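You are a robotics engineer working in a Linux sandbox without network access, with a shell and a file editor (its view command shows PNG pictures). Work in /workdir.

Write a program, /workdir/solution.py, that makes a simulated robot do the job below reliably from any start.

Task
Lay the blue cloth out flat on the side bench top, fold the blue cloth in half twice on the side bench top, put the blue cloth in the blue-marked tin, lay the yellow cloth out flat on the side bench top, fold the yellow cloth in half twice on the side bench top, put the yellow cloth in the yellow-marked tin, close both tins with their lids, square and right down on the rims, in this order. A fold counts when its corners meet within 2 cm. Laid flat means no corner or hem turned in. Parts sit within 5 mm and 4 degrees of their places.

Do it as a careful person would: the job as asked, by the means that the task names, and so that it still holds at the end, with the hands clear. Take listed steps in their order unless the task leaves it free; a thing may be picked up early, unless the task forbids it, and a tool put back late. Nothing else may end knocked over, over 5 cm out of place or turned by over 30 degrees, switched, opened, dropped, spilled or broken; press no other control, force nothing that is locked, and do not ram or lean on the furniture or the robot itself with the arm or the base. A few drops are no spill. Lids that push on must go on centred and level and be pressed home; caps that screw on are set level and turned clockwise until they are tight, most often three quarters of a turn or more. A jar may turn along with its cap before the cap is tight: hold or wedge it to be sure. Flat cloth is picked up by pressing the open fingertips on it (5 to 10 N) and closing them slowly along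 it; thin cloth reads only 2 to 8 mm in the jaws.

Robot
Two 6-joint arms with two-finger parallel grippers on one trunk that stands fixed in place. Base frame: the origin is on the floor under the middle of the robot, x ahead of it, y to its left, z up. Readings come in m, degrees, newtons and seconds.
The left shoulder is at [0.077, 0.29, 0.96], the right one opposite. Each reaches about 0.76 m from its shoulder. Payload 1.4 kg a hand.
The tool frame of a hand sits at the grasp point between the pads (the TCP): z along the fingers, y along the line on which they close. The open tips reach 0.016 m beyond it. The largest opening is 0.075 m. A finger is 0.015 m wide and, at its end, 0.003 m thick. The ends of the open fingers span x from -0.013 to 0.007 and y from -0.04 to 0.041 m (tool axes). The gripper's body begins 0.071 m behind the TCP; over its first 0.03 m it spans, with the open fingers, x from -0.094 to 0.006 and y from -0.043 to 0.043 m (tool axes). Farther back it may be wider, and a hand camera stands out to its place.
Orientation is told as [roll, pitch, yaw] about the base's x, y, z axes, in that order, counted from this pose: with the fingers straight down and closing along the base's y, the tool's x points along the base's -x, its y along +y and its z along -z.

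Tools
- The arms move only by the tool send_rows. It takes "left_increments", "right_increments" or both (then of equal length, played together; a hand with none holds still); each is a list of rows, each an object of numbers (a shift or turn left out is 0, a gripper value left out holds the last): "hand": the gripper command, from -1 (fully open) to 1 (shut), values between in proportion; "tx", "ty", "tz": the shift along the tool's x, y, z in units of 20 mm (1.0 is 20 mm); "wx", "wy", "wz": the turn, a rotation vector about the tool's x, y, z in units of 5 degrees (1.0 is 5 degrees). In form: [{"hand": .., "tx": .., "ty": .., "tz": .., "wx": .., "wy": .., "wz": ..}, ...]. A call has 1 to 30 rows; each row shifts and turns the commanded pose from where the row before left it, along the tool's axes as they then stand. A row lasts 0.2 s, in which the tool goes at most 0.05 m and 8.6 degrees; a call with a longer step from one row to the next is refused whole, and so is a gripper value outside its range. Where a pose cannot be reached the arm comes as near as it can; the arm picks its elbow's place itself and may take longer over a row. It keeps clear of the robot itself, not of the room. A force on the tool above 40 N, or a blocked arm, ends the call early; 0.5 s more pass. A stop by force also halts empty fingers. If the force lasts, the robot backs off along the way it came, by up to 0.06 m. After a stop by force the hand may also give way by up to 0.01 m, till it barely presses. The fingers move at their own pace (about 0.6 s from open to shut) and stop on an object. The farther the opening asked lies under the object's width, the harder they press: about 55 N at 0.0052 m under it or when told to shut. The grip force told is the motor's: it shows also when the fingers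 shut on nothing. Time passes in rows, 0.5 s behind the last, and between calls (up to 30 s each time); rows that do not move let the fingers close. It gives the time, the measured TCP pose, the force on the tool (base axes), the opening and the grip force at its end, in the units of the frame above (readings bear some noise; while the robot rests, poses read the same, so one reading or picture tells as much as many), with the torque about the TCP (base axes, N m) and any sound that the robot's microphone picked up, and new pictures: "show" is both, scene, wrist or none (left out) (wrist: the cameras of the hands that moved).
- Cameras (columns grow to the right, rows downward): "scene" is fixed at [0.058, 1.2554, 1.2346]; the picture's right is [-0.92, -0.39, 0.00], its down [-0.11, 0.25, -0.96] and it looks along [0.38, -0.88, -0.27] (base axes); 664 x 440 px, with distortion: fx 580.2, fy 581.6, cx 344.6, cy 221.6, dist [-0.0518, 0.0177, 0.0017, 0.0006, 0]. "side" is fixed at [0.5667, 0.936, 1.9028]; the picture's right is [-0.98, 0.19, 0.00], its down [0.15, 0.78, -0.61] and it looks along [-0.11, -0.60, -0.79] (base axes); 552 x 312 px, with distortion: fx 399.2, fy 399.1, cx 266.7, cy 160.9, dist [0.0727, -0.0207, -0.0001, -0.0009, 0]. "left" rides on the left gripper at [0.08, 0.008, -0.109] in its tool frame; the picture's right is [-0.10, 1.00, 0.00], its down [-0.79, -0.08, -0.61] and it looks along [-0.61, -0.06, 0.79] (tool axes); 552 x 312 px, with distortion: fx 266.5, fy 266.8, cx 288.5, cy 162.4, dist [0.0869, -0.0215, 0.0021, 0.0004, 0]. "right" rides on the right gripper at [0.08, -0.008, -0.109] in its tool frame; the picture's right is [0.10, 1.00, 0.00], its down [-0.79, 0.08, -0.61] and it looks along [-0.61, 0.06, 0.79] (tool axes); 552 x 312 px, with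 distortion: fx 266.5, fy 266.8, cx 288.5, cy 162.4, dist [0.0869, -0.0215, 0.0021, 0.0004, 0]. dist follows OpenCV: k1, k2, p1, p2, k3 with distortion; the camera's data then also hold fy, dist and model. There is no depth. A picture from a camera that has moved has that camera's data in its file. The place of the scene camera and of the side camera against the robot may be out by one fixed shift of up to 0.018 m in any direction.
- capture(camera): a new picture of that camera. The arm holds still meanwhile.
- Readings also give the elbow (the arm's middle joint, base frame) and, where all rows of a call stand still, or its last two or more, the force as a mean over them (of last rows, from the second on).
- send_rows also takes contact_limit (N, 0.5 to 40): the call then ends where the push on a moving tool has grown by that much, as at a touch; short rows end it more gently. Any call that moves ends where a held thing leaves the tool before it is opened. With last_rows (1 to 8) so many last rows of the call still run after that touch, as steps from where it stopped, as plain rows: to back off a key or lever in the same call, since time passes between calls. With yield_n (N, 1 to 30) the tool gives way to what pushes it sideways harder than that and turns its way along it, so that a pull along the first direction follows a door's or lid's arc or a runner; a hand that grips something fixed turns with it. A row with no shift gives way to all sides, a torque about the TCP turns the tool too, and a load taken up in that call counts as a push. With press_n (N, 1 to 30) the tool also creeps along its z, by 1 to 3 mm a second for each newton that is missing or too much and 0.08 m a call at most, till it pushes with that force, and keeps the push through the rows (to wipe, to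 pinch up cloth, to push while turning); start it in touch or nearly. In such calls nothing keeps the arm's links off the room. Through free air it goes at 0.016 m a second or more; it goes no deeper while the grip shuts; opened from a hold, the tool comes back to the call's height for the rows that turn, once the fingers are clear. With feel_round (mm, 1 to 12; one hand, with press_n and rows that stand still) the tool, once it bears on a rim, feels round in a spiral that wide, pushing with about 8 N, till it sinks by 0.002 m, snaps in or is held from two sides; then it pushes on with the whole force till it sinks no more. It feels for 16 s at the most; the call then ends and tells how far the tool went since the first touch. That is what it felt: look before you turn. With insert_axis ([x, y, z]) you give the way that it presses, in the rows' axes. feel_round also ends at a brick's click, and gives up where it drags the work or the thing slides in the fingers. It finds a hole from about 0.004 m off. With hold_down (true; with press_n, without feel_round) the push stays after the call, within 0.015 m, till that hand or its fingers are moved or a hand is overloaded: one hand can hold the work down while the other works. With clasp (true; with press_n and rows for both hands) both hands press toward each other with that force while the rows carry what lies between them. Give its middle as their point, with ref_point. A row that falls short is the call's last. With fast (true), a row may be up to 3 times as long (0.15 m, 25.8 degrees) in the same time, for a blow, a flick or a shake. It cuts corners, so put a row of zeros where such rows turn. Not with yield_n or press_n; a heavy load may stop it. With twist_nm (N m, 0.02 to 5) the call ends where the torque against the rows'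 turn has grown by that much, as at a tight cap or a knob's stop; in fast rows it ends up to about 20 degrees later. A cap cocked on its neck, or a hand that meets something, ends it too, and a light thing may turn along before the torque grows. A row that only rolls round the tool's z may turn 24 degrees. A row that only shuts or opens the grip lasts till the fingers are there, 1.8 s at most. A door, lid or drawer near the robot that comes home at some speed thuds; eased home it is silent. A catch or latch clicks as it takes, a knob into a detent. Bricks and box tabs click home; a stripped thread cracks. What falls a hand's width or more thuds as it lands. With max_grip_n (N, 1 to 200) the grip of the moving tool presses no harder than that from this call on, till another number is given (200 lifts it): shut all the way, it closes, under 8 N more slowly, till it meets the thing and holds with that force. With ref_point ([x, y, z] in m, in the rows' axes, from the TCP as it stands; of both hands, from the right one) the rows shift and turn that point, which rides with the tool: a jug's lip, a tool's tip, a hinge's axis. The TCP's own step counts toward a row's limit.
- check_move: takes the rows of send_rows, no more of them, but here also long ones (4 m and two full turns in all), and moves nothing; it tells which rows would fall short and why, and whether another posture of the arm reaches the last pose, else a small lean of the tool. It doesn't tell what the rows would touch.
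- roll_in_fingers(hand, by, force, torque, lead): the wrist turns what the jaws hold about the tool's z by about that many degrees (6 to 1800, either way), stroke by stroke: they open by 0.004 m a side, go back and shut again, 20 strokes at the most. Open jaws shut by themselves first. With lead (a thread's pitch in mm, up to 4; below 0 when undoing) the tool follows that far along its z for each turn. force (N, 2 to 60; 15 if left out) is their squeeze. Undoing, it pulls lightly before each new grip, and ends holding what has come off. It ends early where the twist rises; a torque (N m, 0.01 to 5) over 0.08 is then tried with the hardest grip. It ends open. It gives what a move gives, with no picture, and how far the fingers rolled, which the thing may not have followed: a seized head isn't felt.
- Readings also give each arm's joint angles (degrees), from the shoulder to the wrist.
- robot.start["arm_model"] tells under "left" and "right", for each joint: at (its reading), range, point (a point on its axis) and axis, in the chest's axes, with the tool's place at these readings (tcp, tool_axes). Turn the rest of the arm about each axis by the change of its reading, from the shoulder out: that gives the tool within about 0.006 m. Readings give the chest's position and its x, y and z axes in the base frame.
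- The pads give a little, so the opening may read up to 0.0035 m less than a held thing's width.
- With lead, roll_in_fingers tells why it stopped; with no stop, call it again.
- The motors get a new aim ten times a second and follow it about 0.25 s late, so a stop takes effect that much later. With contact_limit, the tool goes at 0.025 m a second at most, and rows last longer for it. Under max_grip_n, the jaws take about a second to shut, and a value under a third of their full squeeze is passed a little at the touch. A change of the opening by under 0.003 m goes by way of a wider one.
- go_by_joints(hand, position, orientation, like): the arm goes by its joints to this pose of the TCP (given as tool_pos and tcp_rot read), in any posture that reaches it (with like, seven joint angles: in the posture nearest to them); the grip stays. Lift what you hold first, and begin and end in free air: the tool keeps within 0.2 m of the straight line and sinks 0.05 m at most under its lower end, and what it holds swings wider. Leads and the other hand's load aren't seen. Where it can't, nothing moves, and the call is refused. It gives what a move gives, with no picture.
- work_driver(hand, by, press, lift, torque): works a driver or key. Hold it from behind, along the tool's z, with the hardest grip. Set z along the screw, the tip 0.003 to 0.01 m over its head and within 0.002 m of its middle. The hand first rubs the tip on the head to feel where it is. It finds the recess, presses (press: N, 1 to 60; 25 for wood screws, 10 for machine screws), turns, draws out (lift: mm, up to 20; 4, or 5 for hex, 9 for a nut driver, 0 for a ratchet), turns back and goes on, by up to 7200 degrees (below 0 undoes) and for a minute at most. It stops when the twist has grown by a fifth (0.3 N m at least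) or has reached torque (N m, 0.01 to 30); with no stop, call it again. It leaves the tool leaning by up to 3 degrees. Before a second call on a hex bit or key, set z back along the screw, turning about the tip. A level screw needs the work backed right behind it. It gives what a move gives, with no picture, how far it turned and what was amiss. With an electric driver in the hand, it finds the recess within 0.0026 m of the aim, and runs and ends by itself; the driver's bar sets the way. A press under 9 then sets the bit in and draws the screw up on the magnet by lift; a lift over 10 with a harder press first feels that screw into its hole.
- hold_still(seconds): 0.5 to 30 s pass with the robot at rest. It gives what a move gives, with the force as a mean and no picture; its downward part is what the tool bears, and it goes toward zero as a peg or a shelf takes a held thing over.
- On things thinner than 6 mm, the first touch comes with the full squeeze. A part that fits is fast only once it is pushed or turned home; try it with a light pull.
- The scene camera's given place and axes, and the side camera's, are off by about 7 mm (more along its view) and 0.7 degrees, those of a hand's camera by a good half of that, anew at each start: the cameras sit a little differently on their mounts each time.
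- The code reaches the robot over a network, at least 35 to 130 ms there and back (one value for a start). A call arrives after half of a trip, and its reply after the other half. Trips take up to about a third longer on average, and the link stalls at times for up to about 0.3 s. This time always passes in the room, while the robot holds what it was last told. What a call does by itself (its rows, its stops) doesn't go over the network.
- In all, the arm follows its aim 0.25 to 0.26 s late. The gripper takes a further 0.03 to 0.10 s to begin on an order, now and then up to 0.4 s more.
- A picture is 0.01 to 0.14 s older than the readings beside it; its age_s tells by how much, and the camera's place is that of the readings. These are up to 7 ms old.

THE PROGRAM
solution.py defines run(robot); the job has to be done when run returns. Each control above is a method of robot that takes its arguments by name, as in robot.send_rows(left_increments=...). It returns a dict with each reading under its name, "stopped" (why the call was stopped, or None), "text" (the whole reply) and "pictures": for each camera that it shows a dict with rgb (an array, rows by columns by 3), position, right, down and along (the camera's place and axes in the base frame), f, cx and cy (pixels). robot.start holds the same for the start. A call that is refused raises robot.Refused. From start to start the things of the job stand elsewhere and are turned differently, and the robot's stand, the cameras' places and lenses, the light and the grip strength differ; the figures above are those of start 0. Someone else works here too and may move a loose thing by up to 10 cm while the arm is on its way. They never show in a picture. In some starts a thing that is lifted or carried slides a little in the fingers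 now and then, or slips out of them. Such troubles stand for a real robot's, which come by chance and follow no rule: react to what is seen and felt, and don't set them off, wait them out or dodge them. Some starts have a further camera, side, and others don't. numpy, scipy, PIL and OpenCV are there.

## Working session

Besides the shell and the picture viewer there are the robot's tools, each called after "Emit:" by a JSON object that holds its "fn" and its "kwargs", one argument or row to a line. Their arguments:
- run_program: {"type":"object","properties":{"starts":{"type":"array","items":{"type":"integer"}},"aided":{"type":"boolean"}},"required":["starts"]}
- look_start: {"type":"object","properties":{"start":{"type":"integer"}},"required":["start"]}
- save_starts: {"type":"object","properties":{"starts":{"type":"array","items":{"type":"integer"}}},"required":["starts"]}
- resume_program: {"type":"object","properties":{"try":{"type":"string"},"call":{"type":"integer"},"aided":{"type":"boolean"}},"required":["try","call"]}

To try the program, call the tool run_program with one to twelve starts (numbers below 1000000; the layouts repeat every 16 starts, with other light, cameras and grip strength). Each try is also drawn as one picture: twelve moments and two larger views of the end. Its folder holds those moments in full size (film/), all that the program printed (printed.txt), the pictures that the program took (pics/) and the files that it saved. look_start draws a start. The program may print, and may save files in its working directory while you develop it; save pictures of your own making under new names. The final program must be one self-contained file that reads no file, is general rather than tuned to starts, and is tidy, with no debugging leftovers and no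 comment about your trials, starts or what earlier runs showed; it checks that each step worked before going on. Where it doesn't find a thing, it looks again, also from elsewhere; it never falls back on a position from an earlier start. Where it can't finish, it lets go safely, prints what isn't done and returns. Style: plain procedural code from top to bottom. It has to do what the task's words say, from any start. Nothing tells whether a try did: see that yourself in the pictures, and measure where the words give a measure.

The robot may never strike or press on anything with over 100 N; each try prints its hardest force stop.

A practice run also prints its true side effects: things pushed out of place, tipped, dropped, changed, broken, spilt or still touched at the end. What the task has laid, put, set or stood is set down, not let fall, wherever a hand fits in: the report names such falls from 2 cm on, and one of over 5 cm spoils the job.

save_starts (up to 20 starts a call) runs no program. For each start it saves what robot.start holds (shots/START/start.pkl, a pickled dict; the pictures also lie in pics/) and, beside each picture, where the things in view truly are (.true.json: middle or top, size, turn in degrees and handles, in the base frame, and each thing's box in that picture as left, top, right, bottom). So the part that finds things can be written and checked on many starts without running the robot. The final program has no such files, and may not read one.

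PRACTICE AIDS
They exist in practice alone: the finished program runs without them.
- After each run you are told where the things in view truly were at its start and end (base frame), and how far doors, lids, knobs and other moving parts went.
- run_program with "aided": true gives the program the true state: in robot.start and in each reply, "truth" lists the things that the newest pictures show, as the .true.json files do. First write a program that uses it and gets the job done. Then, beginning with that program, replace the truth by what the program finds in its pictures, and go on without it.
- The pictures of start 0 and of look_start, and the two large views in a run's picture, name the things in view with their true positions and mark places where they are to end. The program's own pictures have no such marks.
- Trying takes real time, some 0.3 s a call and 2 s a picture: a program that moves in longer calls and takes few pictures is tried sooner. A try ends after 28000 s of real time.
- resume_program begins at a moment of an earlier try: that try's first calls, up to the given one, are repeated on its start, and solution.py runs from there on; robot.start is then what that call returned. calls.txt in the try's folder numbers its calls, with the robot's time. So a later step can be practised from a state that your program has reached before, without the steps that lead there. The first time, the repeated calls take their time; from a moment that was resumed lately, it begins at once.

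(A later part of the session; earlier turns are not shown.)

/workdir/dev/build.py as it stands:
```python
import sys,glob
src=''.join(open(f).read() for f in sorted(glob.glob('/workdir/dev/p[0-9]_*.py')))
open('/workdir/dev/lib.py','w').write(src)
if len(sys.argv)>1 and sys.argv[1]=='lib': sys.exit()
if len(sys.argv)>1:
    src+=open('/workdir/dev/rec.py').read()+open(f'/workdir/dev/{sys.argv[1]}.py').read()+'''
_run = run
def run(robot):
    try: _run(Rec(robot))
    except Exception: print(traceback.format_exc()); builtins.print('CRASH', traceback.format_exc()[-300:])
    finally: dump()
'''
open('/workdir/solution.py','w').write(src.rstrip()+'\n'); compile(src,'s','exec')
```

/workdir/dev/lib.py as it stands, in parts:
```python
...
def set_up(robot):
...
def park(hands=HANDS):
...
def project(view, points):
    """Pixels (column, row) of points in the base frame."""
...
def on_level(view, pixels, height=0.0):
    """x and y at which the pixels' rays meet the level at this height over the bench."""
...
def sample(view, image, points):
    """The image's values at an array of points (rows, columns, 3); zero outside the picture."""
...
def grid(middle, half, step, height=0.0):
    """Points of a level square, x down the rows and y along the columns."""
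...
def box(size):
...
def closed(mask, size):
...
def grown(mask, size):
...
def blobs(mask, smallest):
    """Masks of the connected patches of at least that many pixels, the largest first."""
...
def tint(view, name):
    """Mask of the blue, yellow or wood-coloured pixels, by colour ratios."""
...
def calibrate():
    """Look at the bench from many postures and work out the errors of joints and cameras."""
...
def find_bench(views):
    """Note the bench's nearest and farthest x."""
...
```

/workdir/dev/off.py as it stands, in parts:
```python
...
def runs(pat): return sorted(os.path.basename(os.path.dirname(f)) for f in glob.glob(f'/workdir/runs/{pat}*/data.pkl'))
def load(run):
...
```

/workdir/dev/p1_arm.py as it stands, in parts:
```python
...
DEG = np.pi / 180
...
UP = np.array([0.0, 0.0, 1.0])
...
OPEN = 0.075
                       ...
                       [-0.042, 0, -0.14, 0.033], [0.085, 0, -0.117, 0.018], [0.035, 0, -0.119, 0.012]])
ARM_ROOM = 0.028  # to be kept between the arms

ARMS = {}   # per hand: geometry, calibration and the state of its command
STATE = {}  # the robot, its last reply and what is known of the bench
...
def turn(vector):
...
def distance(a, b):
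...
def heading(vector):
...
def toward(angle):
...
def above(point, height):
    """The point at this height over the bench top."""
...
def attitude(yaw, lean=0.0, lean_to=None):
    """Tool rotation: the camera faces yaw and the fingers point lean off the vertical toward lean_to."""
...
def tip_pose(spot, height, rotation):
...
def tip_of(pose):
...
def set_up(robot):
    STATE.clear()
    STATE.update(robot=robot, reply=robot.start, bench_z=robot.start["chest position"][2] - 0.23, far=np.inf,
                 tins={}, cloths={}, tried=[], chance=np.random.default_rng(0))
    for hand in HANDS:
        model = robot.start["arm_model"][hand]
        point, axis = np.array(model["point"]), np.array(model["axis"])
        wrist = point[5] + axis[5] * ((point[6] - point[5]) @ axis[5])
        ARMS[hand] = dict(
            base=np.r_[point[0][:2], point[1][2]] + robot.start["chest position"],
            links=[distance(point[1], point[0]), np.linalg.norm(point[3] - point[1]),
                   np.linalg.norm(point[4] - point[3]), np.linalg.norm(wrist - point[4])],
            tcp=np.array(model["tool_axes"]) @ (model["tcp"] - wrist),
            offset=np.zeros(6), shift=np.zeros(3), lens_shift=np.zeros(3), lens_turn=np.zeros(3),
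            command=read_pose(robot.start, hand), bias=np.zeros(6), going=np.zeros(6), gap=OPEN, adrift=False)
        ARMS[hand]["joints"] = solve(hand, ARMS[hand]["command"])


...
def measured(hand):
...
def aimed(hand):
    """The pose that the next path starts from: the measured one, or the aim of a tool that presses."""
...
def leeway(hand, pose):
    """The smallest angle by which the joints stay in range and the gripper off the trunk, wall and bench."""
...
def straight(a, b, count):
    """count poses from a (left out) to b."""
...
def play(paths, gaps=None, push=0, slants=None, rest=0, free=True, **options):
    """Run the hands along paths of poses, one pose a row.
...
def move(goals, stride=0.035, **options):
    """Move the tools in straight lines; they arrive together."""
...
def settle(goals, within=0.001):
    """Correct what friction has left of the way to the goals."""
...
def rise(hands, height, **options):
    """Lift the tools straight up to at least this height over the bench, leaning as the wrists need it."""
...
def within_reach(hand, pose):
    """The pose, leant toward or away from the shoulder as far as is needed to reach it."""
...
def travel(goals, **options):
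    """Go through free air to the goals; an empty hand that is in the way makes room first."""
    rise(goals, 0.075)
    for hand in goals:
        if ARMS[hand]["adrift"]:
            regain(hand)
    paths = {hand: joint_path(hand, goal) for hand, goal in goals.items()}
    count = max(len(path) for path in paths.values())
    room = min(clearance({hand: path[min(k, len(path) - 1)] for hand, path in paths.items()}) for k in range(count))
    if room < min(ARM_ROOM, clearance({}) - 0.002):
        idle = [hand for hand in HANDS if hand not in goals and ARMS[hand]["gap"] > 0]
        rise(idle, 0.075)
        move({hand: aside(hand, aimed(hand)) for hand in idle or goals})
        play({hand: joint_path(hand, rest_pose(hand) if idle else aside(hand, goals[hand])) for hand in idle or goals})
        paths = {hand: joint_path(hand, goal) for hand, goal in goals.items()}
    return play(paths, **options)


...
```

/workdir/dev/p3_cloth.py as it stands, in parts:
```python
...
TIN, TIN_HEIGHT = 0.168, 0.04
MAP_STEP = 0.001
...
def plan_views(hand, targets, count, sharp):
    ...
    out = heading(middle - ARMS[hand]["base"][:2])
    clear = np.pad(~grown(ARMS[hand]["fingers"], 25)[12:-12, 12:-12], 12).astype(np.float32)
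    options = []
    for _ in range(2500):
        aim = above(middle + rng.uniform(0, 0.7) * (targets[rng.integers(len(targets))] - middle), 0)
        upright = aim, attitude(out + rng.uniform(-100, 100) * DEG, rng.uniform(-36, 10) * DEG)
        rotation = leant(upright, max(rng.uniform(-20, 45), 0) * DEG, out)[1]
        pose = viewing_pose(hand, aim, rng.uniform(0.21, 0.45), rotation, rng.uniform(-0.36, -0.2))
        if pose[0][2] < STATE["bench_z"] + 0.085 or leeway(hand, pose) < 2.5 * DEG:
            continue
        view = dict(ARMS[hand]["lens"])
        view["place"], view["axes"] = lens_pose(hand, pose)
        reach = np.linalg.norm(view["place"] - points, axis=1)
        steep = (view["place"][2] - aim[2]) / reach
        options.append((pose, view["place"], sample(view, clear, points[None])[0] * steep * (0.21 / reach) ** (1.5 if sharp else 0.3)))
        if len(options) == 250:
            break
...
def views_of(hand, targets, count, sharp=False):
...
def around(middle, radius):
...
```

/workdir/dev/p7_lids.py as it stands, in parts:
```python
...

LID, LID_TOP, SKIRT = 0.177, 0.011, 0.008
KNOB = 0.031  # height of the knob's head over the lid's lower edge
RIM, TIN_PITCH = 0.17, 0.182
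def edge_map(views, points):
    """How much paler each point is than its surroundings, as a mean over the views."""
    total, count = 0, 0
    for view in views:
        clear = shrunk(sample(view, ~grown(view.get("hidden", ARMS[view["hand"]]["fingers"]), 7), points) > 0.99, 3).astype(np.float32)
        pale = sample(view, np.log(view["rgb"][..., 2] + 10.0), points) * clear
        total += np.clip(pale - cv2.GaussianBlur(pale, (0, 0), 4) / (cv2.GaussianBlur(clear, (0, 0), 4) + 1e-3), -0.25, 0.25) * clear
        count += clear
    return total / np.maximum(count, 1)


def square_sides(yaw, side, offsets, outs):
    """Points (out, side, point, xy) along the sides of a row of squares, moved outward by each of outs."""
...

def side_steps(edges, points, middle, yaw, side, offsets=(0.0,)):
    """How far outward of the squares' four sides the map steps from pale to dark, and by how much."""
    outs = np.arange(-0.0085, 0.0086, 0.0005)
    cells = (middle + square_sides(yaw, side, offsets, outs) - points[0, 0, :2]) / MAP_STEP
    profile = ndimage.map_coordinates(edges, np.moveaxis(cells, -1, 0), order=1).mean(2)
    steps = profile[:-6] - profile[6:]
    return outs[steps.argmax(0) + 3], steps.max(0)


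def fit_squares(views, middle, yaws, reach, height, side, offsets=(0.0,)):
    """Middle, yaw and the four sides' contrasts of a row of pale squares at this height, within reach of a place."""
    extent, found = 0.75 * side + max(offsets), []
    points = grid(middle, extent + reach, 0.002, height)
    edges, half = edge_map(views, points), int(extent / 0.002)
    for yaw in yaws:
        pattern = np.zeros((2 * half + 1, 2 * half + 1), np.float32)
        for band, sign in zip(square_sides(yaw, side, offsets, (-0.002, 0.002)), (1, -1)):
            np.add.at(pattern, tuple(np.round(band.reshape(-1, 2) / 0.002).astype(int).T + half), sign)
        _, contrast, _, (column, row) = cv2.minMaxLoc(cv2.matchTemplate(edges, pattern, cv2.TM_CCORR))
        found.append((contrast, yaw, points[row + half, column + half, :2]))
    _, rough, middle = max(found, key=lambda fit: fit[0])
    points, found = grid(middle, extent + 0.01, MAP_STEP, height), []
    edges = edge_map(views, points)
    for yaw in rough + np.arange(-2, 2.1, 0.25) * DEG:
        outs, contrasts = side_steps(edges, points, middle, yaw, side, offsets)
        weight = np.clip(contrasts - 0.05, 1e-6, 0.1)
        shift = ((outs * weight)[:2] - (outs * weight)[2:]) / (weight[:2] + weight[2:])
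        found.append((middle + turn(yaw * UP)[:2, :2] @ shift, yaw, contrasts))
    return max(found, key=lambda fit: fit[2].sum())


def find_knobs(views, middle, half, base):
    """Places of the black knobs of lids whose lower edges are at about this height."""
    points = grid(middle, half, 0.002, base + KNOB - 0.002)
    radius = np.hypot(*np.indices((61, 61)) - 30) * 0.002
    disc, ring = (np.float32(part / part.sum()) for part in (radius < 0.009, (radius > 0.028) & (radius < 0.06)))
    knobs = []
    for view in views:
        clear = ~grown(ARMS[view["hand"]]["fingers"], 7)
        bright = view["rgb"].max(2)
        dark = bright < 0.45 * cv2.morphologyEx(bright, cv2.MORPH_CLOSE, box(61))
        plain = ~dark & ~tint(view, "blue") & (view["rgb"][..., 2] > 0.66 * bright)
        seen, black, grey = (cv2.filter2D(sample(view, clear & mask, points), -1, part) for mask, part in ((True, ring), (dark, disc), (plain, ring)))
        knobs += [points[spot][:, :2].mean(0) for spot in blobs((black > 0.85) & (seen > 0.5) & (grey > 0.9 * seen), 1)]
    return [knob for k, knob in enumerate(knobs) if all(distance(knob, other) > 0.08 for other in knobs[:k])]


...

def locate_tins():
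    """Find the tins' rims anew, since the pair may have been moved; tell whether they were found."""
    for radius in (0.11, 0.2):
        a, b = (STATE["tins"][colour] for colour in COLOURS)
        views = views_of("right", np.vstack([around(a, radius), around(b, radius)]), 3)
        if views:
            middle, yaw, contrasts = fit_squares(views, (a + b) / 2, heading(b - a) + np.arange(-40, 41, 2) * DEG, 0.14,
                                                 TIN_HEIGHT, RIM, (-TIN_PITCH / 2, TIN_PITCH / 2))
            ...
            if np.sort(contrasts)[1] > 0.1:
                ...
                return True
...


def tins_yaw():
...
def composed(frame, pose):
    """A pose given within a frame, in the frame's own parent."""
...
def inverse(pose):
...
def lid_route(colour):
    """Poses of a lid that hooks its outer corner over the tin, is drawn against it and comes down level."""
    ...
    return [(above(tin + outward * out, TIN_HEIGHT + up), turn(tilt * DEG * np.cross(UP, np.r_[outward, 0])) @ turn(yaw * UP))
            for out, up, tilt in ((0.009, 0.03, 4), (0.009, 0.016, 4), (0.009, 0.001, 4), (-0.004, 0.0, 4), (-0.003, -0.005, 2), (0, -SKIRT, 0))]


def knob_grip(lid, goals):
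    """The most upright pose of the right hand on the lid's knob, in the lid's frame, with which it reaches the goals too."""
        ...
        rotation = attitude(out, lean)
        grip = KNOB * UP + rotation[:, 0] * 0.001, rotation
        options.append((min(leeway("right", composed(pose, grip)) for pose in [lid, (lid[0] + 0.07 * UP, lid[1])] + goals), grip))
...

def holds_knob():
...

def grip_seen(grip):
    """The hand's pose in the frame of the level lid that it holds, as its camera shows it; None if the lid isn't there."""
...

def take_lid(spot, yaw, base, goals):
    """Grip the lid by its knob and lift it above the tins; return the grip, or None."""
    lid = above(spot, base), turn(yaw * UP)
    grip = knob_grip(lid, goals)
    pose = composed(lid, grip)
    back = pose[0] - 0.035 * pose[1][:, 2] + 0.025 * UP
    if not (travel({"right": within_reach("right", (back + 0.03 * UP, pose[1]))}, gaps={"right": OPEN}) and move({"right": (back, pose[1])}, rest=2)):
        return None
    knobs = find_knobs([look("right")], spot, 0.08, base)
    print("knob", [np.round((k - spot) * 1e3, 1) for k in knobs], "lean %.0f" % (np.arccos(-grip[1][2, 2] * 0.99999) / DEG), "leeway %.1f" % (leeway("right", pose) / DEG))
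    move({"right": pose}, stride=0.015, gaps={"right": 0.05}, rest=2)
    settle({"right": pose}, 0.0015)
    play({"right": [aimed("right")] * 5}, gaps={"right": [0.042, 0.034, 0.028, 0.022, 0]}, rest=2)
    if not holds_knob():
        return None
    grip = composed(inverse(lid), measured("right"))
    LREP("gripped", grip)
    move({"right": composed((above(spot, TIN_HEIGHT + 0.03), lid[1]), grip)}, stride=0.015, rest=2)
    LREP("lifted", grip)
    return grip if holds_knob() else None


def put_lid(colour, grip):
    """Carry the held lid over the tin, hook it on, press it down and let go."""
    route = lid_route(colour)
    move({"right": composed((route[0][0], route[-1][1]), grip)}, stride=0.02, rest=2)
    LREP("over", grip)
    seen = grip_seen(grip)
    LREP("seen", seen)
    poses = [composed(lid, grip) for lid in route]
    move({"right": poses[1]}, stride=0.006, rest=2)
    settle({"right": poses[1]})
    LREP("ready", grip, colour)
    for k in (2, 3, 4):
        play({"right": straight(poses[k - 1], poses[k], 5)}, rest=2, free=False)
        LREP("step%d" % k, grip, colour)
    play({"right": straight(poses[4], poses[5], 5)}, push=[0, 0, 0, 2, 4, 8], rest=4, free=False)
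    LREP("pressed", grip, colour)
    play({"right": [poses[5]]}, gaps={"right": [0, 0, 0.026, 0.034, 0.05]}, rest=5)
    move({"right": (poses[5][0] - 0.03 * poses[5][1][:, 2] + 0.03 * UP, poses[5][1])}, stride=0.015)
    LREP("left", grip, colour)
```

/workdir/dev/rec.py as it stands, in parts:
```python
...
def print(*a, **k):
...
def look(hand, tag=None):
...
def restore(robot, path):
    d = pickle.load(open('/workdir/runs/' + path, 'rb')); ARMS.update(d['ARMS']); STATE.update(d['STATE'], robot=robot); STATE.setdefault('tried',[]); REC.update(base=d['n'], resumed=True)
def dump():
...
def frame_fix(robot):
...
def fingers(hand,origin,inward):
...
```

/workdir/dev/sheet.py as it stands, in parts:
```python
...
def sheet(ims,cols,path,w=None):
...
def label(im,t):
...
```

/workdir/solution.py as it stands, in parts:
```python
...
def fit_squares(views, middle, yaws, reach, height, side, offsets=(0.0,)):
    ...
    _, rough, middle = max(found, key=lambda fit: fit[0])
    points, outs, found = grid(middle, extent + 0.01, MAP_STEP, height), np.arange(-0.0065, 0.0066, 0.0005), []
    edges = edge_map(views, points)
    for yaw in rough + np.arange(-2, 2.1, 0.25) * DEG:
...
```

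```bash
cd /workdir; python3 - <<'E'
s=open('dev/p7_lids.py').read()
a=s.index('def find_knobs'); b=s.index('def locate_tins')
s=s[:a]+'''def find_knobs(view):
    """Pixels of the heads of the black knobs that stand on something grey."""
    bright, clear = view["rgb"].max(2), ~grown(ARMS[view["hand"]]["fingers"], 7)
    dark = bright < 0.45 * cv2.morphologyEx(bright, cv2.MORPH_CLOSE, box(61))
    grey = ~dark & ~tint(view, "blue") & (view["rgb"][..., 2] > 0.66 * bright)
    pixels = []
    for blob in blobs(closed(dark, 3) & clear, 80):
        depth = cv2.distanceTransform(np.pad(blob, 1).astype(np.uint8), cv2.DIST_L2, 5)[1:-1, 1:-1]
        pixel = np.argwhere(depth > 0.8 * depth.max()).mean(0)[::-1]
        head = above(on_level(view, pixel, KNOB)[0], KNOB)
        size = depth.max() / view["f"] * ((head - view["place"]) @ view["axes"][:, 2])
        ring = np.array([[above(spot, LID_TOP) for spot in around(head, radius)] for radius in (0.04, 0.05, 0.06)])
        if 0.008 < size < 0.02 and sample(view, grey & clear, ring).mean() > max(0.8 * sample(view, clear & ~blob, ring).mean(), 0.35):
            pixels.append(pixel)
    return pixels


def find_lids(views):
    """Middle, yaw and height over the bench of each lid whose knob shows in two of the views."""
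    lids, bases = [], np.arange(-0.012, 0.07, 0.002)
    tracks = [np.vstack([on_level(view, pixel, base + KNOB) for base in bases]) for view in views for pixel in find_knobs(view)]
    for track in tracks:
        same = np.array([other for other in tracks if np.linalg.norm(other - track, axis=1).min() < 0.01])
        level = same.var(0).sum(1).argmin()
        knob, base = same[:, level].mean(0), bases[level] * (bases[level] > 0.011)
        if len(same) > 1 and STATE["near"] < knob[0] < STATE["far"] and all(distance(knob, lid[0]) > 0.06 for lid in lids):
            spot, yaw, contrasts = fit_squares(views, knob, np.arange(-45, 45, 2) * DEG, 0.012, base + LID_TOP, LID)
            print("lid", np.round(knob * 1e3), np.round((spot - knob) * 1e3, 1), "%.0f" % (bases[level] * 1e3), len(same), contrasts)
            if np.sort(contrasts)[1] > (0.04 if base else 0.1):
                lids.append((knob if base else spot, yaw, base))
    return lids


def seek_lid(colour):
    """Look for the tin's lid where it was last, then all round the tins; the far tin gets the far lid."""
    middle, views = np.mean(list(STATE["tins"].values()), axis=0), []
    guess = STATE["lids"].get(colour, middle + [0.14 if colour == "yellow" else -0.1, -0.21])
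    for spot in [guess, guess] + [middle + shift for shift in ([0.1, -0.25], [-0.1, -0.25], [0, 0], [0, 0.22])]:
        views += views_of("right", around(spot, 0.13), 3 if spot is guess else 2)
        lids = [lid for lid in find_lids(views[-8:]) if all(distance(lid[0], STATE["tins"][other]) > 0.04 for other in STATE["closed"])
                and (distance(lid[0], guess) < 0.13 or spot is not guess)]
        if lids:
            return min(lids, key=lambda lid: distance(lid[0], guess))
    return None


'''+s[b:]
a=s.index('def side_steps'); b=s.index('def fit_squares')
s=s[:a]+s[b:]
s=s.replace('''    points, found = grid(middle, extent + 0.01, MAP_STEP, height), []
''','''    points, outs, found = grid(middle, extent + 0.01, MAP_STEP, height), np.arange(-0.0065, 0.0066, 0.0005), []
''').replace('''        outs, contrasts = side_steps(edges, points, middle, yaw, side, offsets)
        weight = np.clip(contrasts - 0.05, 1e-6, 0.1)
        shift = ((outs * weight)[:2] - (outs * weight)[2:]) / (weight[:2] + weight[2:])
        found.append((middle + turn(yaw * UP)[:2, :2] @ shift, yaw, contrasts))
''','''        cells = (middle + square_sides(yaw, side, offsets, outs) - points[0, 0, :2]) / MAP_STEP
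        profile = ndimage.map_coordinates(edges, np.moveaxis(cells, -1, 0), order=1).mean(2)
        steps = profile[:-6] - profile[6:]
        out, weight = outs[steps.argmax(0) + 3], np.clip(steps.max(0) - 0.05, 1e-6, 0.1)
        shift = ((out * weight)[:2] - (out * weight)[2:]) / (weight[:2] + weight[2:])
        found.append((middle + turn(yaw * UP)[:2, :2] @ shift, yaw, steps.max(0)))
''').replace("0.177, 0.011, 0.008","0.177, 0.01, 0.008").replace("KNOB = 0.031","KNOB = 0.03")
a=s.index('            for out, up, tilt in'); b=s.index('def knob_grip')
s=s[:a]+'''            for out, up, tilt in ((0.014, 0.035, 0), (0.014, 0.016, 4), (0.014, 0.002, 4), (-0.014, 0.001, 4), (-0.014, -0.004, 2),
                                  (-0.01, -0.006, 0), (0.003, -0.006, 0), (0, -SKIRT, 0))]


'''+s[b:]
a=s.index('def grip_seen')
s=s[:a]+'''def take_lid(spot, yaw, base, goals):
    """Grip the lid by its knob and lift it above the tins; return the grip, or None."""
    lid = above(spot, base), turn(yaw * UP)
    grip = knob_grip(lid, goals)
    pose = composed(lid, grip)
    back = pose[0] - 0.035 * pose[1][:, 2] + 0.025 * UP
    if not (travel({"right": within_reach("right", (back + 0.03 * UP, pose[1]))}, gaps={"right": OPEN})
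            and move({"right": (back, pose[1])}, rest=2)):
        return None
    view = look("right")
    print("knob", [np.round((on_level(view, pixel, base + KNOB)[0] - spot) * 1e3, 1) for pixel in find_knobs(view)], "lean %.0f" % (np.arccos(-grip[1][2, 2] * 0.99999) / DEG), "leeway %.1f" % (leeway("right", pose) / DEG))
    if all(distance(on_level(view, pixel, base + KNOB)[0], spot) > 0.012 for pixel in find_knobs(view)):
        print("the lid isn't where it was seen")
        return None
    move({"right": pose}, stride=0.015, gaps={"right": 0.05}, rest=2)
    settle({"right": pose}, 0.0015)
    if not (play({"right": [aimed("right")] * 5}, gaps={"right": [0.042, 0.034, 0.028, 0.022, 0]}, rest=2) and holds_knob()):
        return None
    grip = composed(inverse(lid), measured("right"))
    lifted = move({"right": composed((above(spot, TIN_HEIGHT + 0.035), lid[1]), grip)}, stride=0.015)
    return grip if lifted and holds_knob() else None


def put_lid(grip, route):
    """Carry the held lid along the route and press it down at its end; tell whether it stayed in the fingers."""
    poses = [composed(lid, grip) for lid in route]
    if not (move({"right": poses[0]}, stride=0.02) and move({"right": poses[1]}, stride=0.006, rest=2) and holds_knob()):
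        return False
    settle({"right": poses[1]}, 0.002)
    path = [pose for a, b in zip(poses[1:], poses[2:]) for pose in straight(a, b, 5) + [b]]
    return play({"right": path + path[-1:] * 3}, push=[0] * len(path) + [3, 6], rest=2, free=False) and holds_knob()


def leave_lid():
    """Open the fingers and draw the hand back from the knob."""
    position, rotation = measured("right")
    play({"right": [(position, rotation)]}, gaps={"right": [0, 0, 0.026, 0.034, 0.05]}, rest=5)
    move({"right": within_reach("right", (position - 0.03 * rotation[:, 2] + 0.03 * UP, rotation))}, stride=0.015)


def press_lid_home(colour):
    """Press on the lid's four corners; tell whether they are level and right down."""
    heights, top = [], TIN_HEIGHT - SKIRT + LID_TOP
    spots = [STATE["tins"][colour] + 0.088 * toward(tins_yaw() + angle * DEG) for angle in (-135, -45, 45, 135)]
    farthest = max(spots, key=lambda spot: distance(spot, ARMS["right"]["base"]))
    rotation = within_reach("right", tip_pose(farthest, top, attitude(heading(np.mean(spots, axis=0) - ARMS["right"]["base"][:2]))))[1]
    for spot in spots:
        over, down = (within_reach("right", tip_pose(spot, top + up, rotation)) for up in (0.022, 0))
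        move({"right": over}, stride=0.025, gaps={"right": 0.01}, rest=1)
        play({"right": straight(over, down, 5)}, push=[0, 0, 0, 0, 0, 3, 6], rest=4, free=False)
        heights.append(tip_of(measured("right"))[2] - STATE["bench_z"] - top)
        move({"right": over}, stride=0.012)
    print("lid corners", np.round(np.array(heights) * 1e3, 1))
    return np.ptp(heights) < 0.0035 and -0.007 < np.mean(heights) < 0.005


def close_tin(colour):
    """Put the tin's lid on; a lid that doesn't come to sit right is laid on the bench and taken up anew."""
    for _ in range(8):
        lid = locate_tins() and seek_lid(colour)
        if not lid:
            return False
        spot, yaw, base = lid
        spare = np.mean(list(STATE["tins"].values()), axis=0) + [-0.06, 0.21]
        to_bench = [(above(spare, up), np.eye(3)) for up in (TIN_HEIGHT + 0.035, 0.03, 0.015, 0)]
        route = to_bench if base else lid_route(colour)
        grip = take_lid(spot, yaw, base, route)
        put = grip is not None and put_lid(grip, route)
        if grip is not None and not put and holds_knob():
            rise(["right"], TIN_HEIGHT + 0.035 + KNOB)
            route, put = to_bench, put_lid(grip, to_bench)
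        STATE["lids"][colour] = route[-1][0][:2] if put else spot
        if ARMS["right"]["gap"] == 0:
            leave_lid()
        if put and route is not to_bench and press_lid_home(colour):
            STATE["closed"].append(colour)
            return True
    return False
'''
open('dev/p7_lids.py','w').write(s)
s=open('dev/p1_arm.py').read()
s=s.replace("tins={}, cloths={}, tried=[],","tins={}, lids={}, closed=[], cloths={}, tried=[],").replace("rise(goals, 0.075)","rise(goals, CLEAR)").replace("rise(idle, 0.075)","rise(idle, CLEAR)").replace("ARM_ROOM = 0.028  # to be kept between the arms\n","ARM_ROOM = 0.028  # to be kept between the arms\nCLEAR = 0.09  # a tool this high over the bench passes over all that is on it\n")
open('dev/p1_arm.py','w').write(s)
s=open('dev/p3_cloth.py').read()
s=s.replace('STATE["bench_z"] + 0.085 or','STATE["bench_z"] + CLEAR + 0.005 or')
open('dev/p3_cloth.py','w').write(s)
E
sed -i "s/STATE.setdefault('tried',\[\]);/STATE.setdefault('tried',[]); STATE.setdefault('lids',{}); STATE.setdefault('closed',[]);/" dev/rec.py
python3 dev/build.py lib; cat > dev/t_l.py <<'E'
from off import *
import io,contextlib
for r in runs('053')+runs('054'):
    D=load(r); o=io.StringIO()
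    with contextlib.redirect_stdout(o):
        if r<'054': n=[len(find_lids([v for v in D['views'] if v['tag']==t])) for t in ('near','far')]+[[round(l[2],3) for l in find_lids(D['views'][-7:])]]
        else:
            n=[]
            for i,v in enumerate(D['views']):
                if 'take_lid' in v['tag']: n.append([min([np.round((on_level(v,p,KNOB)[0]-l[0])*1e3).tolist() for l in find_lids(D['views'][i-2:i])],key=np.linalg.norm) for p in find_knobs(v)]); n.append([round(l[2],3) for l in find_lids(D['views'][i+2:i+4])])
    print(r,str(n).replace('np.float64',''),[l.split(']')[2].split()[0] for l in o.getvalue().splitlines()])
E
cd dev; python3 t_l.py
```

```text
053_start0 [1, 1, [(-0.0), (-0.0)]] ['-4', '-4', '-2', '-4']
053_start1 [2, 1, [(-0.0), (-0.0)]] ['-2', '-2', '-4', '-2', '-4']
053_start12 [2, 1, [(-0.0), (-0.0)]] ['-6', '-8', '-2', '-10', '-4']
053_start13 [1, 0, [(-0.0), (-0.0)]] ['-2', '-2', '-2']
053_start14 [2, 2, [(-0.0), (-0.0)]] ['0', '-8', '-4', '-10', '-2', '-8']
053_start15 [2, 1, [(-0.0), (-0.0)]] ['-4', '-2', '-4', '-4', '-4']
053_start4 [1, 1, [(-0.0), (-0.0)]] ['-2', '-6', '-2', '-6']
053_start5 [2, 1, [(-0.0), (-0.0)]] ['-6', '-2', '-4', '-6', '-4']
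053_start7 [2, 1, [(-0.0), (-0.0)]] ['-6', '-2', '-8', '-8', '-2']
053_start9 [2, 1, [(-0.0), (-0.0)]] ['-4', '0', '-4', '-4', '-2']
054_start1 [[[-9.0, -1.0]], [(0.03)], [[1.0, -0.0]], []] ['-6', '30', '-2']
054_start14 [[[-3.0, -4.0]], [(0.032)], [[86.0, 197.0], [1.0, -1.0], [225.0, 279.0]], [(0.032)]] ['-6', '32', '0', '0', '0', '32', '32', '32']Traceback (most recent call last):
  File "/workdir/dev/t_l.py", line 10, in <module>
    if 'take_lid' in v['tag']: n.append([min([np.round((on_level(v,p,KNOB)[0]-l[0])*1e3).tolist() for l in find_lids(D['views'][i-2:i])],key=np.linalg.norm) for p in find_knobs(v)]); n.append([round(l[2],3) for l in find_lids(D['views'][i+2:i+4])])
                                         ~~~^^^^^^^^^^^^^^^^^^^^^^^^^^^^^^^^^^^^^^^^^^^^^^^^^^^^^^^^^^^^^^^^^^^^^^^^^^^^^^^^^^^^^^^^^^^^^^^^^^^^^^^^^^^^^^^^
ValueError: min() iterable argument is empty
```

```bash
cd /workdir; sed -i 's/^KNOB = 0.03 /KNOB = 0.026 /; s/grip = KNOB \* UP + /grip = (KNOB + 0.005) * UP + /' dev/p7_lids.py; python3 dev/build.py lib; cat > dev/t_l.py <<'E'
from off import *
def mine(P):
    P=np.array(P,float); R,t=STATE['fix']; return P[...,:2]@R.T+t
ims=[];n=0;fp=0
for r in runs('053')+runs('054'):
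    D=load(r)
    for i,v in enumerate(D['views']):
        if 'calib' in v['tag'] or 'grip_seen' in v['tag']: continue
        K=find_knobs(v); used=0
        for t in v['truth']:
            if 'lid' in t['name']:
                p=project(v,above(mine(t['centre']),t['centre'][2]-.7475+KNOB))
                if 15<p[0]<537 and 15<p[1]<297 and not grown(ARMS['right']['fingers'],25)[int(p[1]),int(p[0])]:
                    n+=1
                    if not any(distance(k,p)<15 for k in K): ims.append(label(cv2.getRectSubPix(v['rgb'],(150,150),tuple(p)),f'{r[9:]} {i}'))
                    else: used+=1
        fp+=len(K)-used
print(n,len(ims),fp); sheet(ims[:24],8,'/workdir/view/a.png',150)
E
cd dev; python3 t_l.py
```

```text
114 1 93
```

View /workdir/view/a.png

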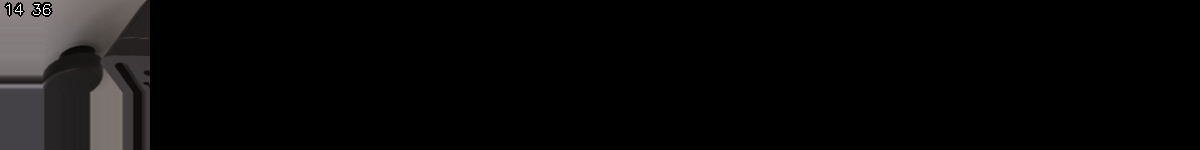

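```bash
cd /workdir; sed -i 's/views += views_of("right", around(spot, 0.13), 3 if spot is guess else 2)/views += views_of("right", np.vstack([around(spot, 0.13), around(spot, 0.04)]), 3)/; s/find_lids(views\[-8:\])/find_lids(views[-6:])/' dev/p7_lids.py; sed -i 's/view.get("hidden", ARMS\[view\["hand"\]\]\["fingers"\])/ARMS[view["hand"]]["fingers"]/' dev/p7_lids.py; cat > dev/x_lid.py <<'E'

def run(robot):
    set_up(robot); calibrate(); frame_fix(robot); find_bench(STATE['survey']); park(['left'])
    for colour in ('yellow','blue'): print(colour,close_tin(colour))
    park()
E
python3 dev/build.py x_lid
```

```text
(no output)
```

Emit:
{"fn": "run_program", "kwargs": {
  "starts": [1,14,21,29],
  "aided": true
}}

```text
start 1: the program ran to its end; ended at 715 s after 375 calls; force stops 0; side effects: none; picture: runs/055_start1/film.png
truly, at the start (base frame, m): blue cloth middle [0.357, 0.35, 0.745], its own corners [[0.324, 0.455, 0.731], [0.368, 0.383, 0.731], [0.375, 0.291, 0.76], [0.292, 0.393, 0.731]], 31% lying open; side bench top top [0.534, 0.01, 0.73], turned -90.0 degrees; blue-marked tin top [0.404, -0.17, 0.733], turned -90.0 degrees; yellow cloth middle [0.638, 0.291, 0.746], its own corners [[0.534, 0.35, 0.735], [0.576, 0.297, 0.731], [0.74, 0.247, 0.731], [0.714, 0.344, 0.731]], 32% lying open; yellow-marked tin top [0.586, -0.17, 0.733], turned -90.0 degrees; square tin lid middle [0.395, -0.374, 0.747], turned -80.0 degrees; square tin lid middle [0.666, -0.364, 0.747], turned -92.0 degrees; strapped tin pair middle [0.495, -0.17, 0.75], turned -90.0 degrees
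truly, at the end (base frame, m): blue cloth middle [0.357, 0.35, 0.745], its own corners [[0.324, 0.455, 0.731], [0.368, 0.383, 0.731], [0.375, 0.291, 0.76], [0.292, 0.393, 0.731]], 31% lying open; side bench top top [0.534, 0.01, 0.73], turned -90.0 degrees; blue-marked tin top [0.402, -0.167, 0.733], turned -90.0 degrees; yellow cloth middle [0.638, 0.291, 0.746], its own corners [[0.534, 0.35, 0.735], [0.576, 0.297, 0.731], [0.74, 0.247, 0.731], [0.714, 0.344, 0.731]], 32% lying open; yellow-marked tin top [0.584, -0.169, 0.733], turned -90.0 degrees; square tin lid middle [0.401, -0.17, 0.78], turned -90.0 degrees; square tin lid middle [0.427, 0.04, 0.747], turned -90.0 degrees; strapped tin pair middle [0.493, -0.168, 0.75], turned -90.0 degrees

start 14: the program ran to its end; ended at 268 s after 145 calls; force stops 0; side effects: none; picture: runs/055_start14/film.png
truly, at the start (base frame, m): blue cloth middle [0.389, 0.355, 0.743], its own corners [[0.381, 0.455, 0.732], [0.392, 0.389, 0.731], [0.393, 0.276, 0.744], [0.354, 0.417, 0.731]], 32% lying open; side bench top top [0.484, 0.01, 0.73], turned -90.0 degrees; blue-marked tin top [0.354, -0.17, 0.733], turned -90.0 degrees; yellow cloth middle [0.603, 0.297, 0.744], its own corners [[0.499, 0.353, 0.731], [0.549, 0.312, 0.731], [0.711, 0.255, 0.731], [0.664, 0.37, 0.732]], 35% lying open; yellow-marked tin top [0.536, -0.17, 0.733], turned -90.0 degrees; square tin lid middle [0.375, -0.387, 0.747], turned -94.0 degrees; square tin lid middle [0.612, -0.377, 0.747], turned 99.0 degrees; strapped tin pair middle [0.445, -0.17, 0.75], turned -90.0 degrees
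truly, at the end (base frame, m): blue cloth middle [0.389, 0.355, 0.743], its own corners [[0.381, 0.455, 0.732], [0.392, 0.389, 0.731], [0.393, 0.276, 0.744], [0.354, 0.417, 0.731]], 32% lying open; side bench top top [0.484, 0.01, 0.73], turned -90.0 degrees; blue-marked tin top [0.354, -0.168, 0.733], turned -90.0 degrees; yellow cloth middle [0.603, 0.297, 0.744], its own corners [[0.499, 0.353, 0.731], [0.549, 0.312, 0.731], [0.711, 0.255, 0.731], [0.664, 0.37, 0.732]], 35% lying open; yellow-marked tin top [0.536, -0.169, 0.733], turned -90.0 degrees; square tin lid middle [0.356, -0.169, 0.78], turned -90.0 degrees; square tin lid middle [0.539, -0.171, 0.78], turned 90.0 degrees; strapped tin pair middle [0.445, -0.169, 0.75], turned -90.0 degrees

start 21: the program ran to its end; ended at 307 s after 162 calls; force stops 0; side effects: none; picture: runs/055_start21/film.png
truly, at the start (base frame, m): blue cloth middle [0.34, 0.295, 0.741], its own corners [[0.304, 0.392, 0.736], [0.334, 0.327, 0.731], [0.371, 0.203, 0.74], [0.282, 0.344, 0.731]], 32% lying open; side bench top top [0.434, -0.04, 0.73], turned -90.0 degrees; blue-marked tin top [0.304, -0.22, 0.733], turned -90.0 degrees; yellow cloth middle [0.548, 0.312, 0.747], its own corners [[0.43, 0.311, 0.735], [0.488, 0.284, 0.73], [0.657, 0.321, 0.731], [0.598, 0.381, 0.731]], 30% lying open; yellow-marked tin top [0.486, -0.22, 0.733], turned -90.0 degrees; square tin lid middle [0.286, -0.438, 0.747], turned -85.0 degrees; square tin lid middle [0.564, -0.436, 0.747], turned -92.0 degrees; strapped tin pair middle [0.395, -0.22, 0.75], turned -90.0 degrees
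truly, at the end (base frame, m): blue cloth middle [0.34, 0.295, 0.741], its own corners [[0.304, 0.392, 0.736], [0.334, 0.327, 0.731], [0.371, 0.203, 0.74], [0.282, 0.344, 0.731]], 32% lying open; side bench top top [0.434, -0.04, 0.73], turned -90.0 degrees; blue-marked tin top [0.303, -0.219, 0.733], turned -90.0 degrees; yellow cloth middle [0.548, 0.312, 0.747], its own corners [[0.43, 0.311, 0.735], [0.488, 0.284, 0.73], [0.657, 0.321, 0.731], [0.598, 0.381, 0.731]], 30% lying open; yellow-marked tin top [0.485, -0.218, 0.733], turned -90.0 degrees; square tin lid middle [0.302, -0.219, 0.78], turned -90.0 degrees; square tin lid middle [0.488, -0.219, 0.78], turned -90.0 degrees; strapped tin pair middle [0.394, -0.219, 0.75], turned -90.0 degrees

start 29: the program ran to its end; ended at 278 s after 142 calls; force stops 0; side effects: none; picture: runs/055_start29/film.png
truly, at the start (base frame, m): blue cloth middle [0.438, 0.181, 0.746], its own corners [[0.403, 0.288, 0.731], [0.45, 0.211, 0.73], [0.48, 0.13, 0.736], [0.364, 0.218, 0.731]], 31% lying open; side bench top top [0.534, -0.14, 0.73], turned -90.0 degrees; blue-marked tin top [0.404, -0.32, 0.733], turned -90.0 degrees; yellow cloth middle [0.658, 0.204, 0.744], its own corners [[0.538, 0.207, 0.735], [0.596, 0.169, 0.731], [0.761, 0.204, 0.731], [0.698, 0.306, 0.732]], 39% lying open; yellow-marked tin top [0.586, -0.32, 0.733], turned -90.0 degrees; square tin lid middle [0.378, -0.539, 0.747], turned -90.0 degrees; square tin lid middle [0.607, -0.54, 0.747], turned -89.0 degrees; strapped tin pair middle [0.495, -0.32, 0.75], turned -90.0 degrees
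truly, at the end (base frame, m): blue cloth middle [0.438, 0.181, 0.746], its own corners [[0.403, 0.288, 0.731], [0.45, 0.211, 0.73], [0.48, 0.13, 0.736], [0.364, 0.218, 0.731]], 31% lying open; side bench top top [0.534, -0.14, 0.73], turned -90.0 degrees; blue-marked tin top [0.403, -0.315, 0.733], turned -91.0 degrees; yellow cloth middle [0.658, 0.204, 0.744], its own corners [[0.538, 0.207, 0.735], [0.596, 0.169, 0.731], [0.761, 0.204, 0.731], [0.698, 0.306, 0.732]], 39% lying open; yellow-marked tin top [0.585, -0.317, 0.733], turned -91.0 degrees; square tin lid middle [0.402, -0.316, 0.78], turned -90.0 degrees; square tin lid middle [0.588, -0.319, 0.78], turned -91.0 degrees; strapped tin pair middle [0.494, -0.316, 0.75], turned -91.0 degrees
```

```bash
cd /workdir; dev/L 055 'corners|True|False|rror|knob|calib|short|isn' 110
```

```text
== 055_start1
[63] calibrated on 1242 sightings, misfit 0.27, bench top at 0.729
[79] knob [array([-4.4, -1.8])] lean 36 leeway 8.6
[104] lid corners [-1.1 -4.8 -5.5 -1.6]
[120] knob [array([-2.8, -2.2])] lean 26 leeway 15.7
[146] knob [array([-1 , -0.2])] lean 26 leeway 11.6
[156] move cut short: stopped in row 11 (right hand): the held thing left the tool
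[186] knob [array([-4.6, -3 ])] lean 30 leeway 14.2
[214] knob [array([-0.9, -0.6])] lean 26 leeway 11.6
[238] lid corners [-1 -5.1 -5.3 -1.3]
[254] knob [array([-1.7, -2.4])] lean 24 leeway 14.7
[261] move cut short: stopped in row 11 (right hand): the held thing left the tool
[291] knob [array([ 42.7, -32.7])] lean 26 leeway 11.6
[291] the lid isn't where it was seen
[307] knob [array([ 1.6, -0.8])] lean 26 leeway 11.6
[311] move cut short: stopped in row 6 (right hand): the held thing left the tool
[313] yellow False
[329] knob [array([ 2.4, -1.4])] lean 0 leeway 10.3
[332] move cut short: stopped in row 6 (right hand): the held thing left the tool
[350] knob [array([ 1 , -1.4])] lean 0 leeway 10.3
[373] lid corners [-0 -2.7 -3 -0.3]
[373] blue True
== 055_start14
[63] calibrated on 1350 sightings, misfit 0.28, bench top at 0.734
[79] knob [array([0.3, 0.2])] lean 22 leeway 10.5
[104] lid corners [-2.9 -6 -5.8 -2.7]
[104] yellow True
[120] knob [array([2.7, 0.5])] lean 0 leeway 10.3
[143] lid corners [-0.5 -2.7 -2.4 0.5]
[143] blue True
== 055_start21
[60] calibrated on 1268 sightings, misfit 0.17, bench top at 0.730
[76] knob [array([-0.5, 0.9])] lean 22 leeway 10.3
[102] lid corners [ 0.4 -2.2 -2.3 0.2]
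[102] yellow True
[118] knob [array([78.8, -4.5]), array([258., 254.])] lean 0 leeway 3.5
[118] the lid isn't where it was seen
[133] knob [array([2.1, 0.7]), array([146.3, 263.3])] lean 0 leeway 10.3
[160] lid corners [ 1.7 0 -0.1 1.8]
[160] blue True
== 055_start29
[60] calibrated on 1156 sightings, misfit 0.25, bench top at 0.732
[76] knob [array([-3.6, 5.1])] lean 36 leeway 9.3
[101] lid corners [ 0.5 -1 -0.9 0.2]
[101] yellow True
[117] knob [array([ 5.5, -1.4]), array([ 129.4, -371.8])] lean 0 leeway 10.3
[140] lid corners [-0.2 -0.6 -0.9 -0.6]
[140] blue True
```

```bash
cd /workdir/dev; cat > calls.py <<'E'
from off import *
D=load(sys.argv[1]); h=sys.argv[2]
for rng in sys.argv[3].split(','):
    a,b=map(int,rng.split('-'))
    for i in range(a,b+1):
        c=D['calls'][i-1]; o=c['out']
        if c['name']!='capture': print(i,'/'.join(c['by'][-3:]),np.round(np.array(o[h+'_tool_pos'])*1e3).astype(int).tolist(),np.round(o[h+'_contact_force']).astype(int).tolist(),o[h+'_finger_gap'],o[h+'_gripper_force'],(o['stopped'] or '')[11:],o.get('sound',''))
    print()
E
python3 calls.py 055_start1 right 151-158,258-262,309-312,331-333; python3 off.py 055_start1 "158<call<165 or call in (291,307,329)" 4 340
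```

```text
151 take_lid/move/play [434, 48, 839] [0, 1, -2] 0.0266 49.3  
152 put_lid/move/play [594, -183, 852] [-4, -1, -1] 0.0266 49.5  
153 put_lid/move/play [596, -178, 826] [-5, 0, -1] 0.0266 50.0  
154 settle/move/play [594, -182, 821] [4, 1, -2] 0.0266 50.4  
155 settle/move/play [596, -181, 828] [0, 0, -2] 0.0266 49.3  
156 close_tin/put_lid/play [585, -162, 818] [-2, 0, 0] 0.0 38.8 row 11 (right hand): the held thing left the tool; the commanded pose is now the measured one 
157 close_tin/leave_lid/play [591, -161, 824] [-1, 0, -1] 0.0501 0.1  
158 leave_lid/move/play [576, -173, 870] [-1, 0, -1] 0.0501 0.0  

258 close_tin/take_lid/play [582, -166, 805] [-4, -1, 1] 0.0266 49.5  
259 take_lid/move/play [581, -166, 840] [-1, 0, -2] 0.0266 49.4  
260 put_lid/move/play [424, 53, 852] [-2, -3, -1] 0.0266 49.3  
261 put_lid/move/play [427, 53, 805] [0, -1, 0] 0.0 38.0 row 11 (right hand): the held thing left the tool; the commanded pose is now the measured one 
262 close_tin/leave_lid/play [427, 53, 805] [0, 0, 0] 0.0501 0.1  

309 settle/move/play [445, -411, 768] [1, 0, 1] 0.0501 0.0  
310 close_tin/take_lid/play [445, -412, 768] [0, 1, 4] 0.0266 49.5  
311 take_lid/move/play [448, -413, 846] [-1, 1, -1] 0.0 36.8 row 6 (right hand): the held thing left the tool; the commanded pose is now the measured one 
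312 close_tin/leave_lid/play [448, -413, 846] [-1, 0, 0] 0.0501 0.1  

331 close_tin/take_lid/play [447, -409, 763] [0, -1, 3] 0.0266 49.8  
332 take_lid/move/play [449, -409, 841] [1, 0, -1] 0.0 37.0 row 6 (right hand): the held thing left the tool; the commanded pose is now the measured one 
333 close_tin/leave_lid/play [449, -409, 841] [0, 0, 0] 0.0501 0.0  
```

View /workdir/view/a.png

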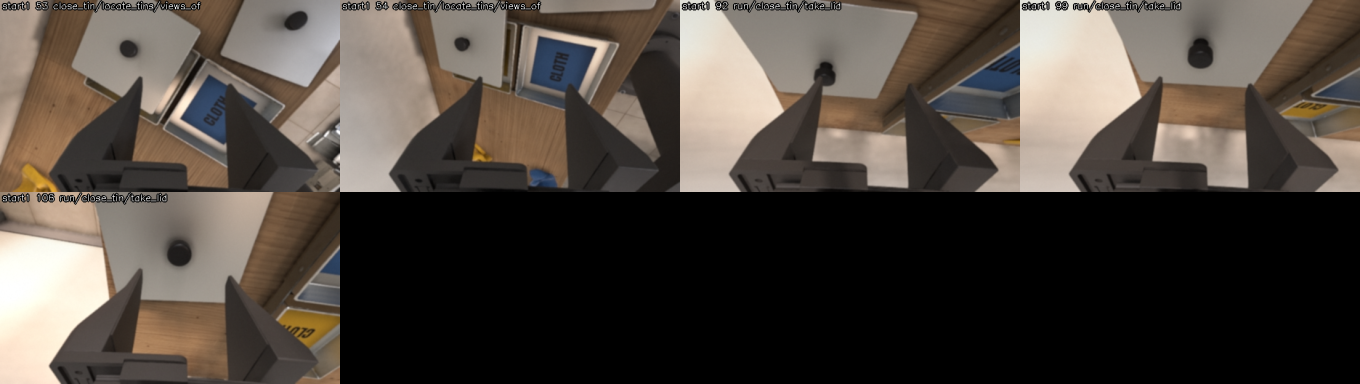

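```bash
cd /workdir; python3 - <<'E'
s=open('dev/p7_lids.py').read()
s=s.replace('''        heights.append(tip_of(measured("right"))[2] - STATE["bench_z"] - top)
''','''        flex = 0.018 * distance(spot, ARMS["right"]["base"]) ** 2  # of the pressing arm, which its motors don't see
        heights.append(tip_of(measured("right"))[2] + flex - STATE["bench_z"] - top)
''').replace("return np.ptp(heights) < 0.0035 and -0.007 < np.mean(heights) < 0.005","return np.ptp(heights) < 0.0037 and -0.006 < np.mean(heights) < 0.0068")
s=s.replace("for _ in range(8):\n        lid =","for _ in range(16):\n        lid =").replace('''STATE["lids"][colour] = route[-1][0][:2] if put else spot''','''STATE["lids"][colour] = measured("right")[0][:2]''')
s=s.replace("(-0.01, -0.006, 0), (0.003, -0.006, 0), (0, -SKIRT, 0))]","(-0.01, -0.006, 0), (0, -0.006, 0), (-0.002, -SKIRT, 0))]")
open('dev/p7_lids.py','w').write(s)
E
python3 dev/build.py lib; cd dev; python3 ortho.py '047*' "'lay_flat' not in tag" 5 270
```

```text
(no output)
```

View /workdir/view/a.png

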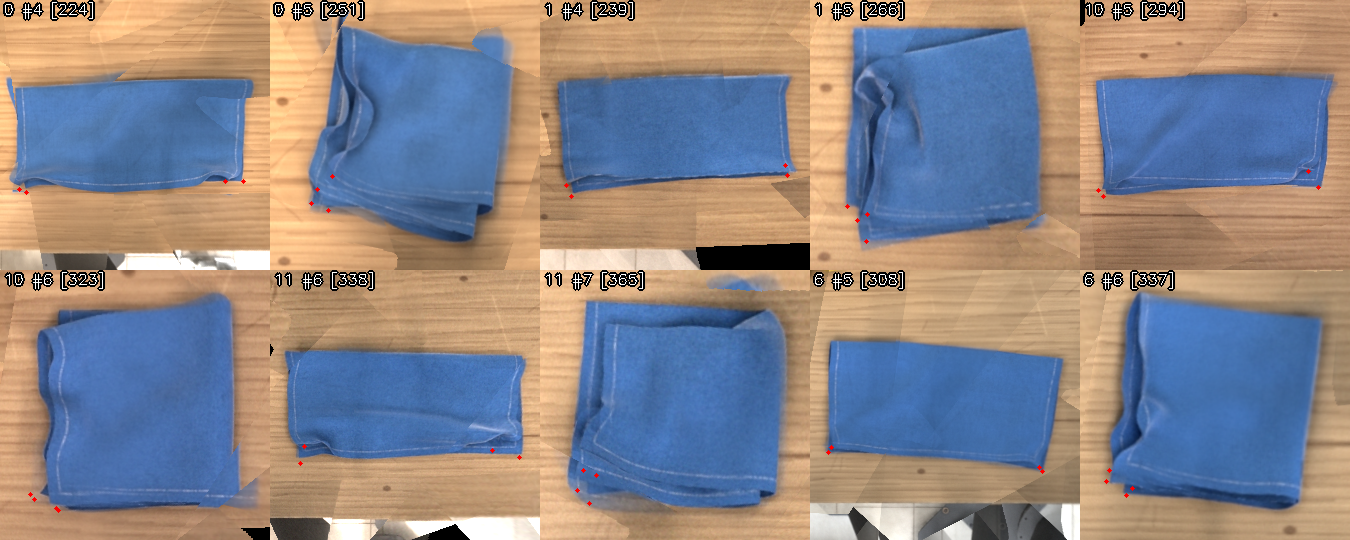

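```bash
cd /workdir/dev; python3 ortho.py '047:0,1,2,3,5,6,8,10,11' "'lay_flat' in tag and i in (1,2,3)" 9 170; grep -h "" ../runs/047_start1/log.txt | grep MARK | cut -d' ' -f5- | tr '\n' ' '; ls ../runs | grep 047 | tr '\n' ' '
```

```text
cal 71 flat 198 pinched 216 fold1 240 fold2 267 stowed 314 047_start0 047_start1 047_start10 047_start11 047_start3 047_start4 047_start5 047_start6 047_start7 047_start8 Traceback (most recent call last):
  File "/workdir/dev/ortho.py", line 25, in <module>
    D=load(r); S=surveys(D)
  File "/workdir/dev/off.py", line 7, in load
    D=pickle.load(open(f'/workdir/runs/{run}/data.pkl','rb')); ARMS.update(D['ARMS']); STATE.clear(); STATE.update(D['STATE'])
                  ~~~~^^^^^^^^^^^^^^^^^^^^^^^^^^^^^^^^^^^^^^
FileNotFoundError: [Errno 2] No such file or directory: '/workdir/runs/047_start2/data.pkl'
```

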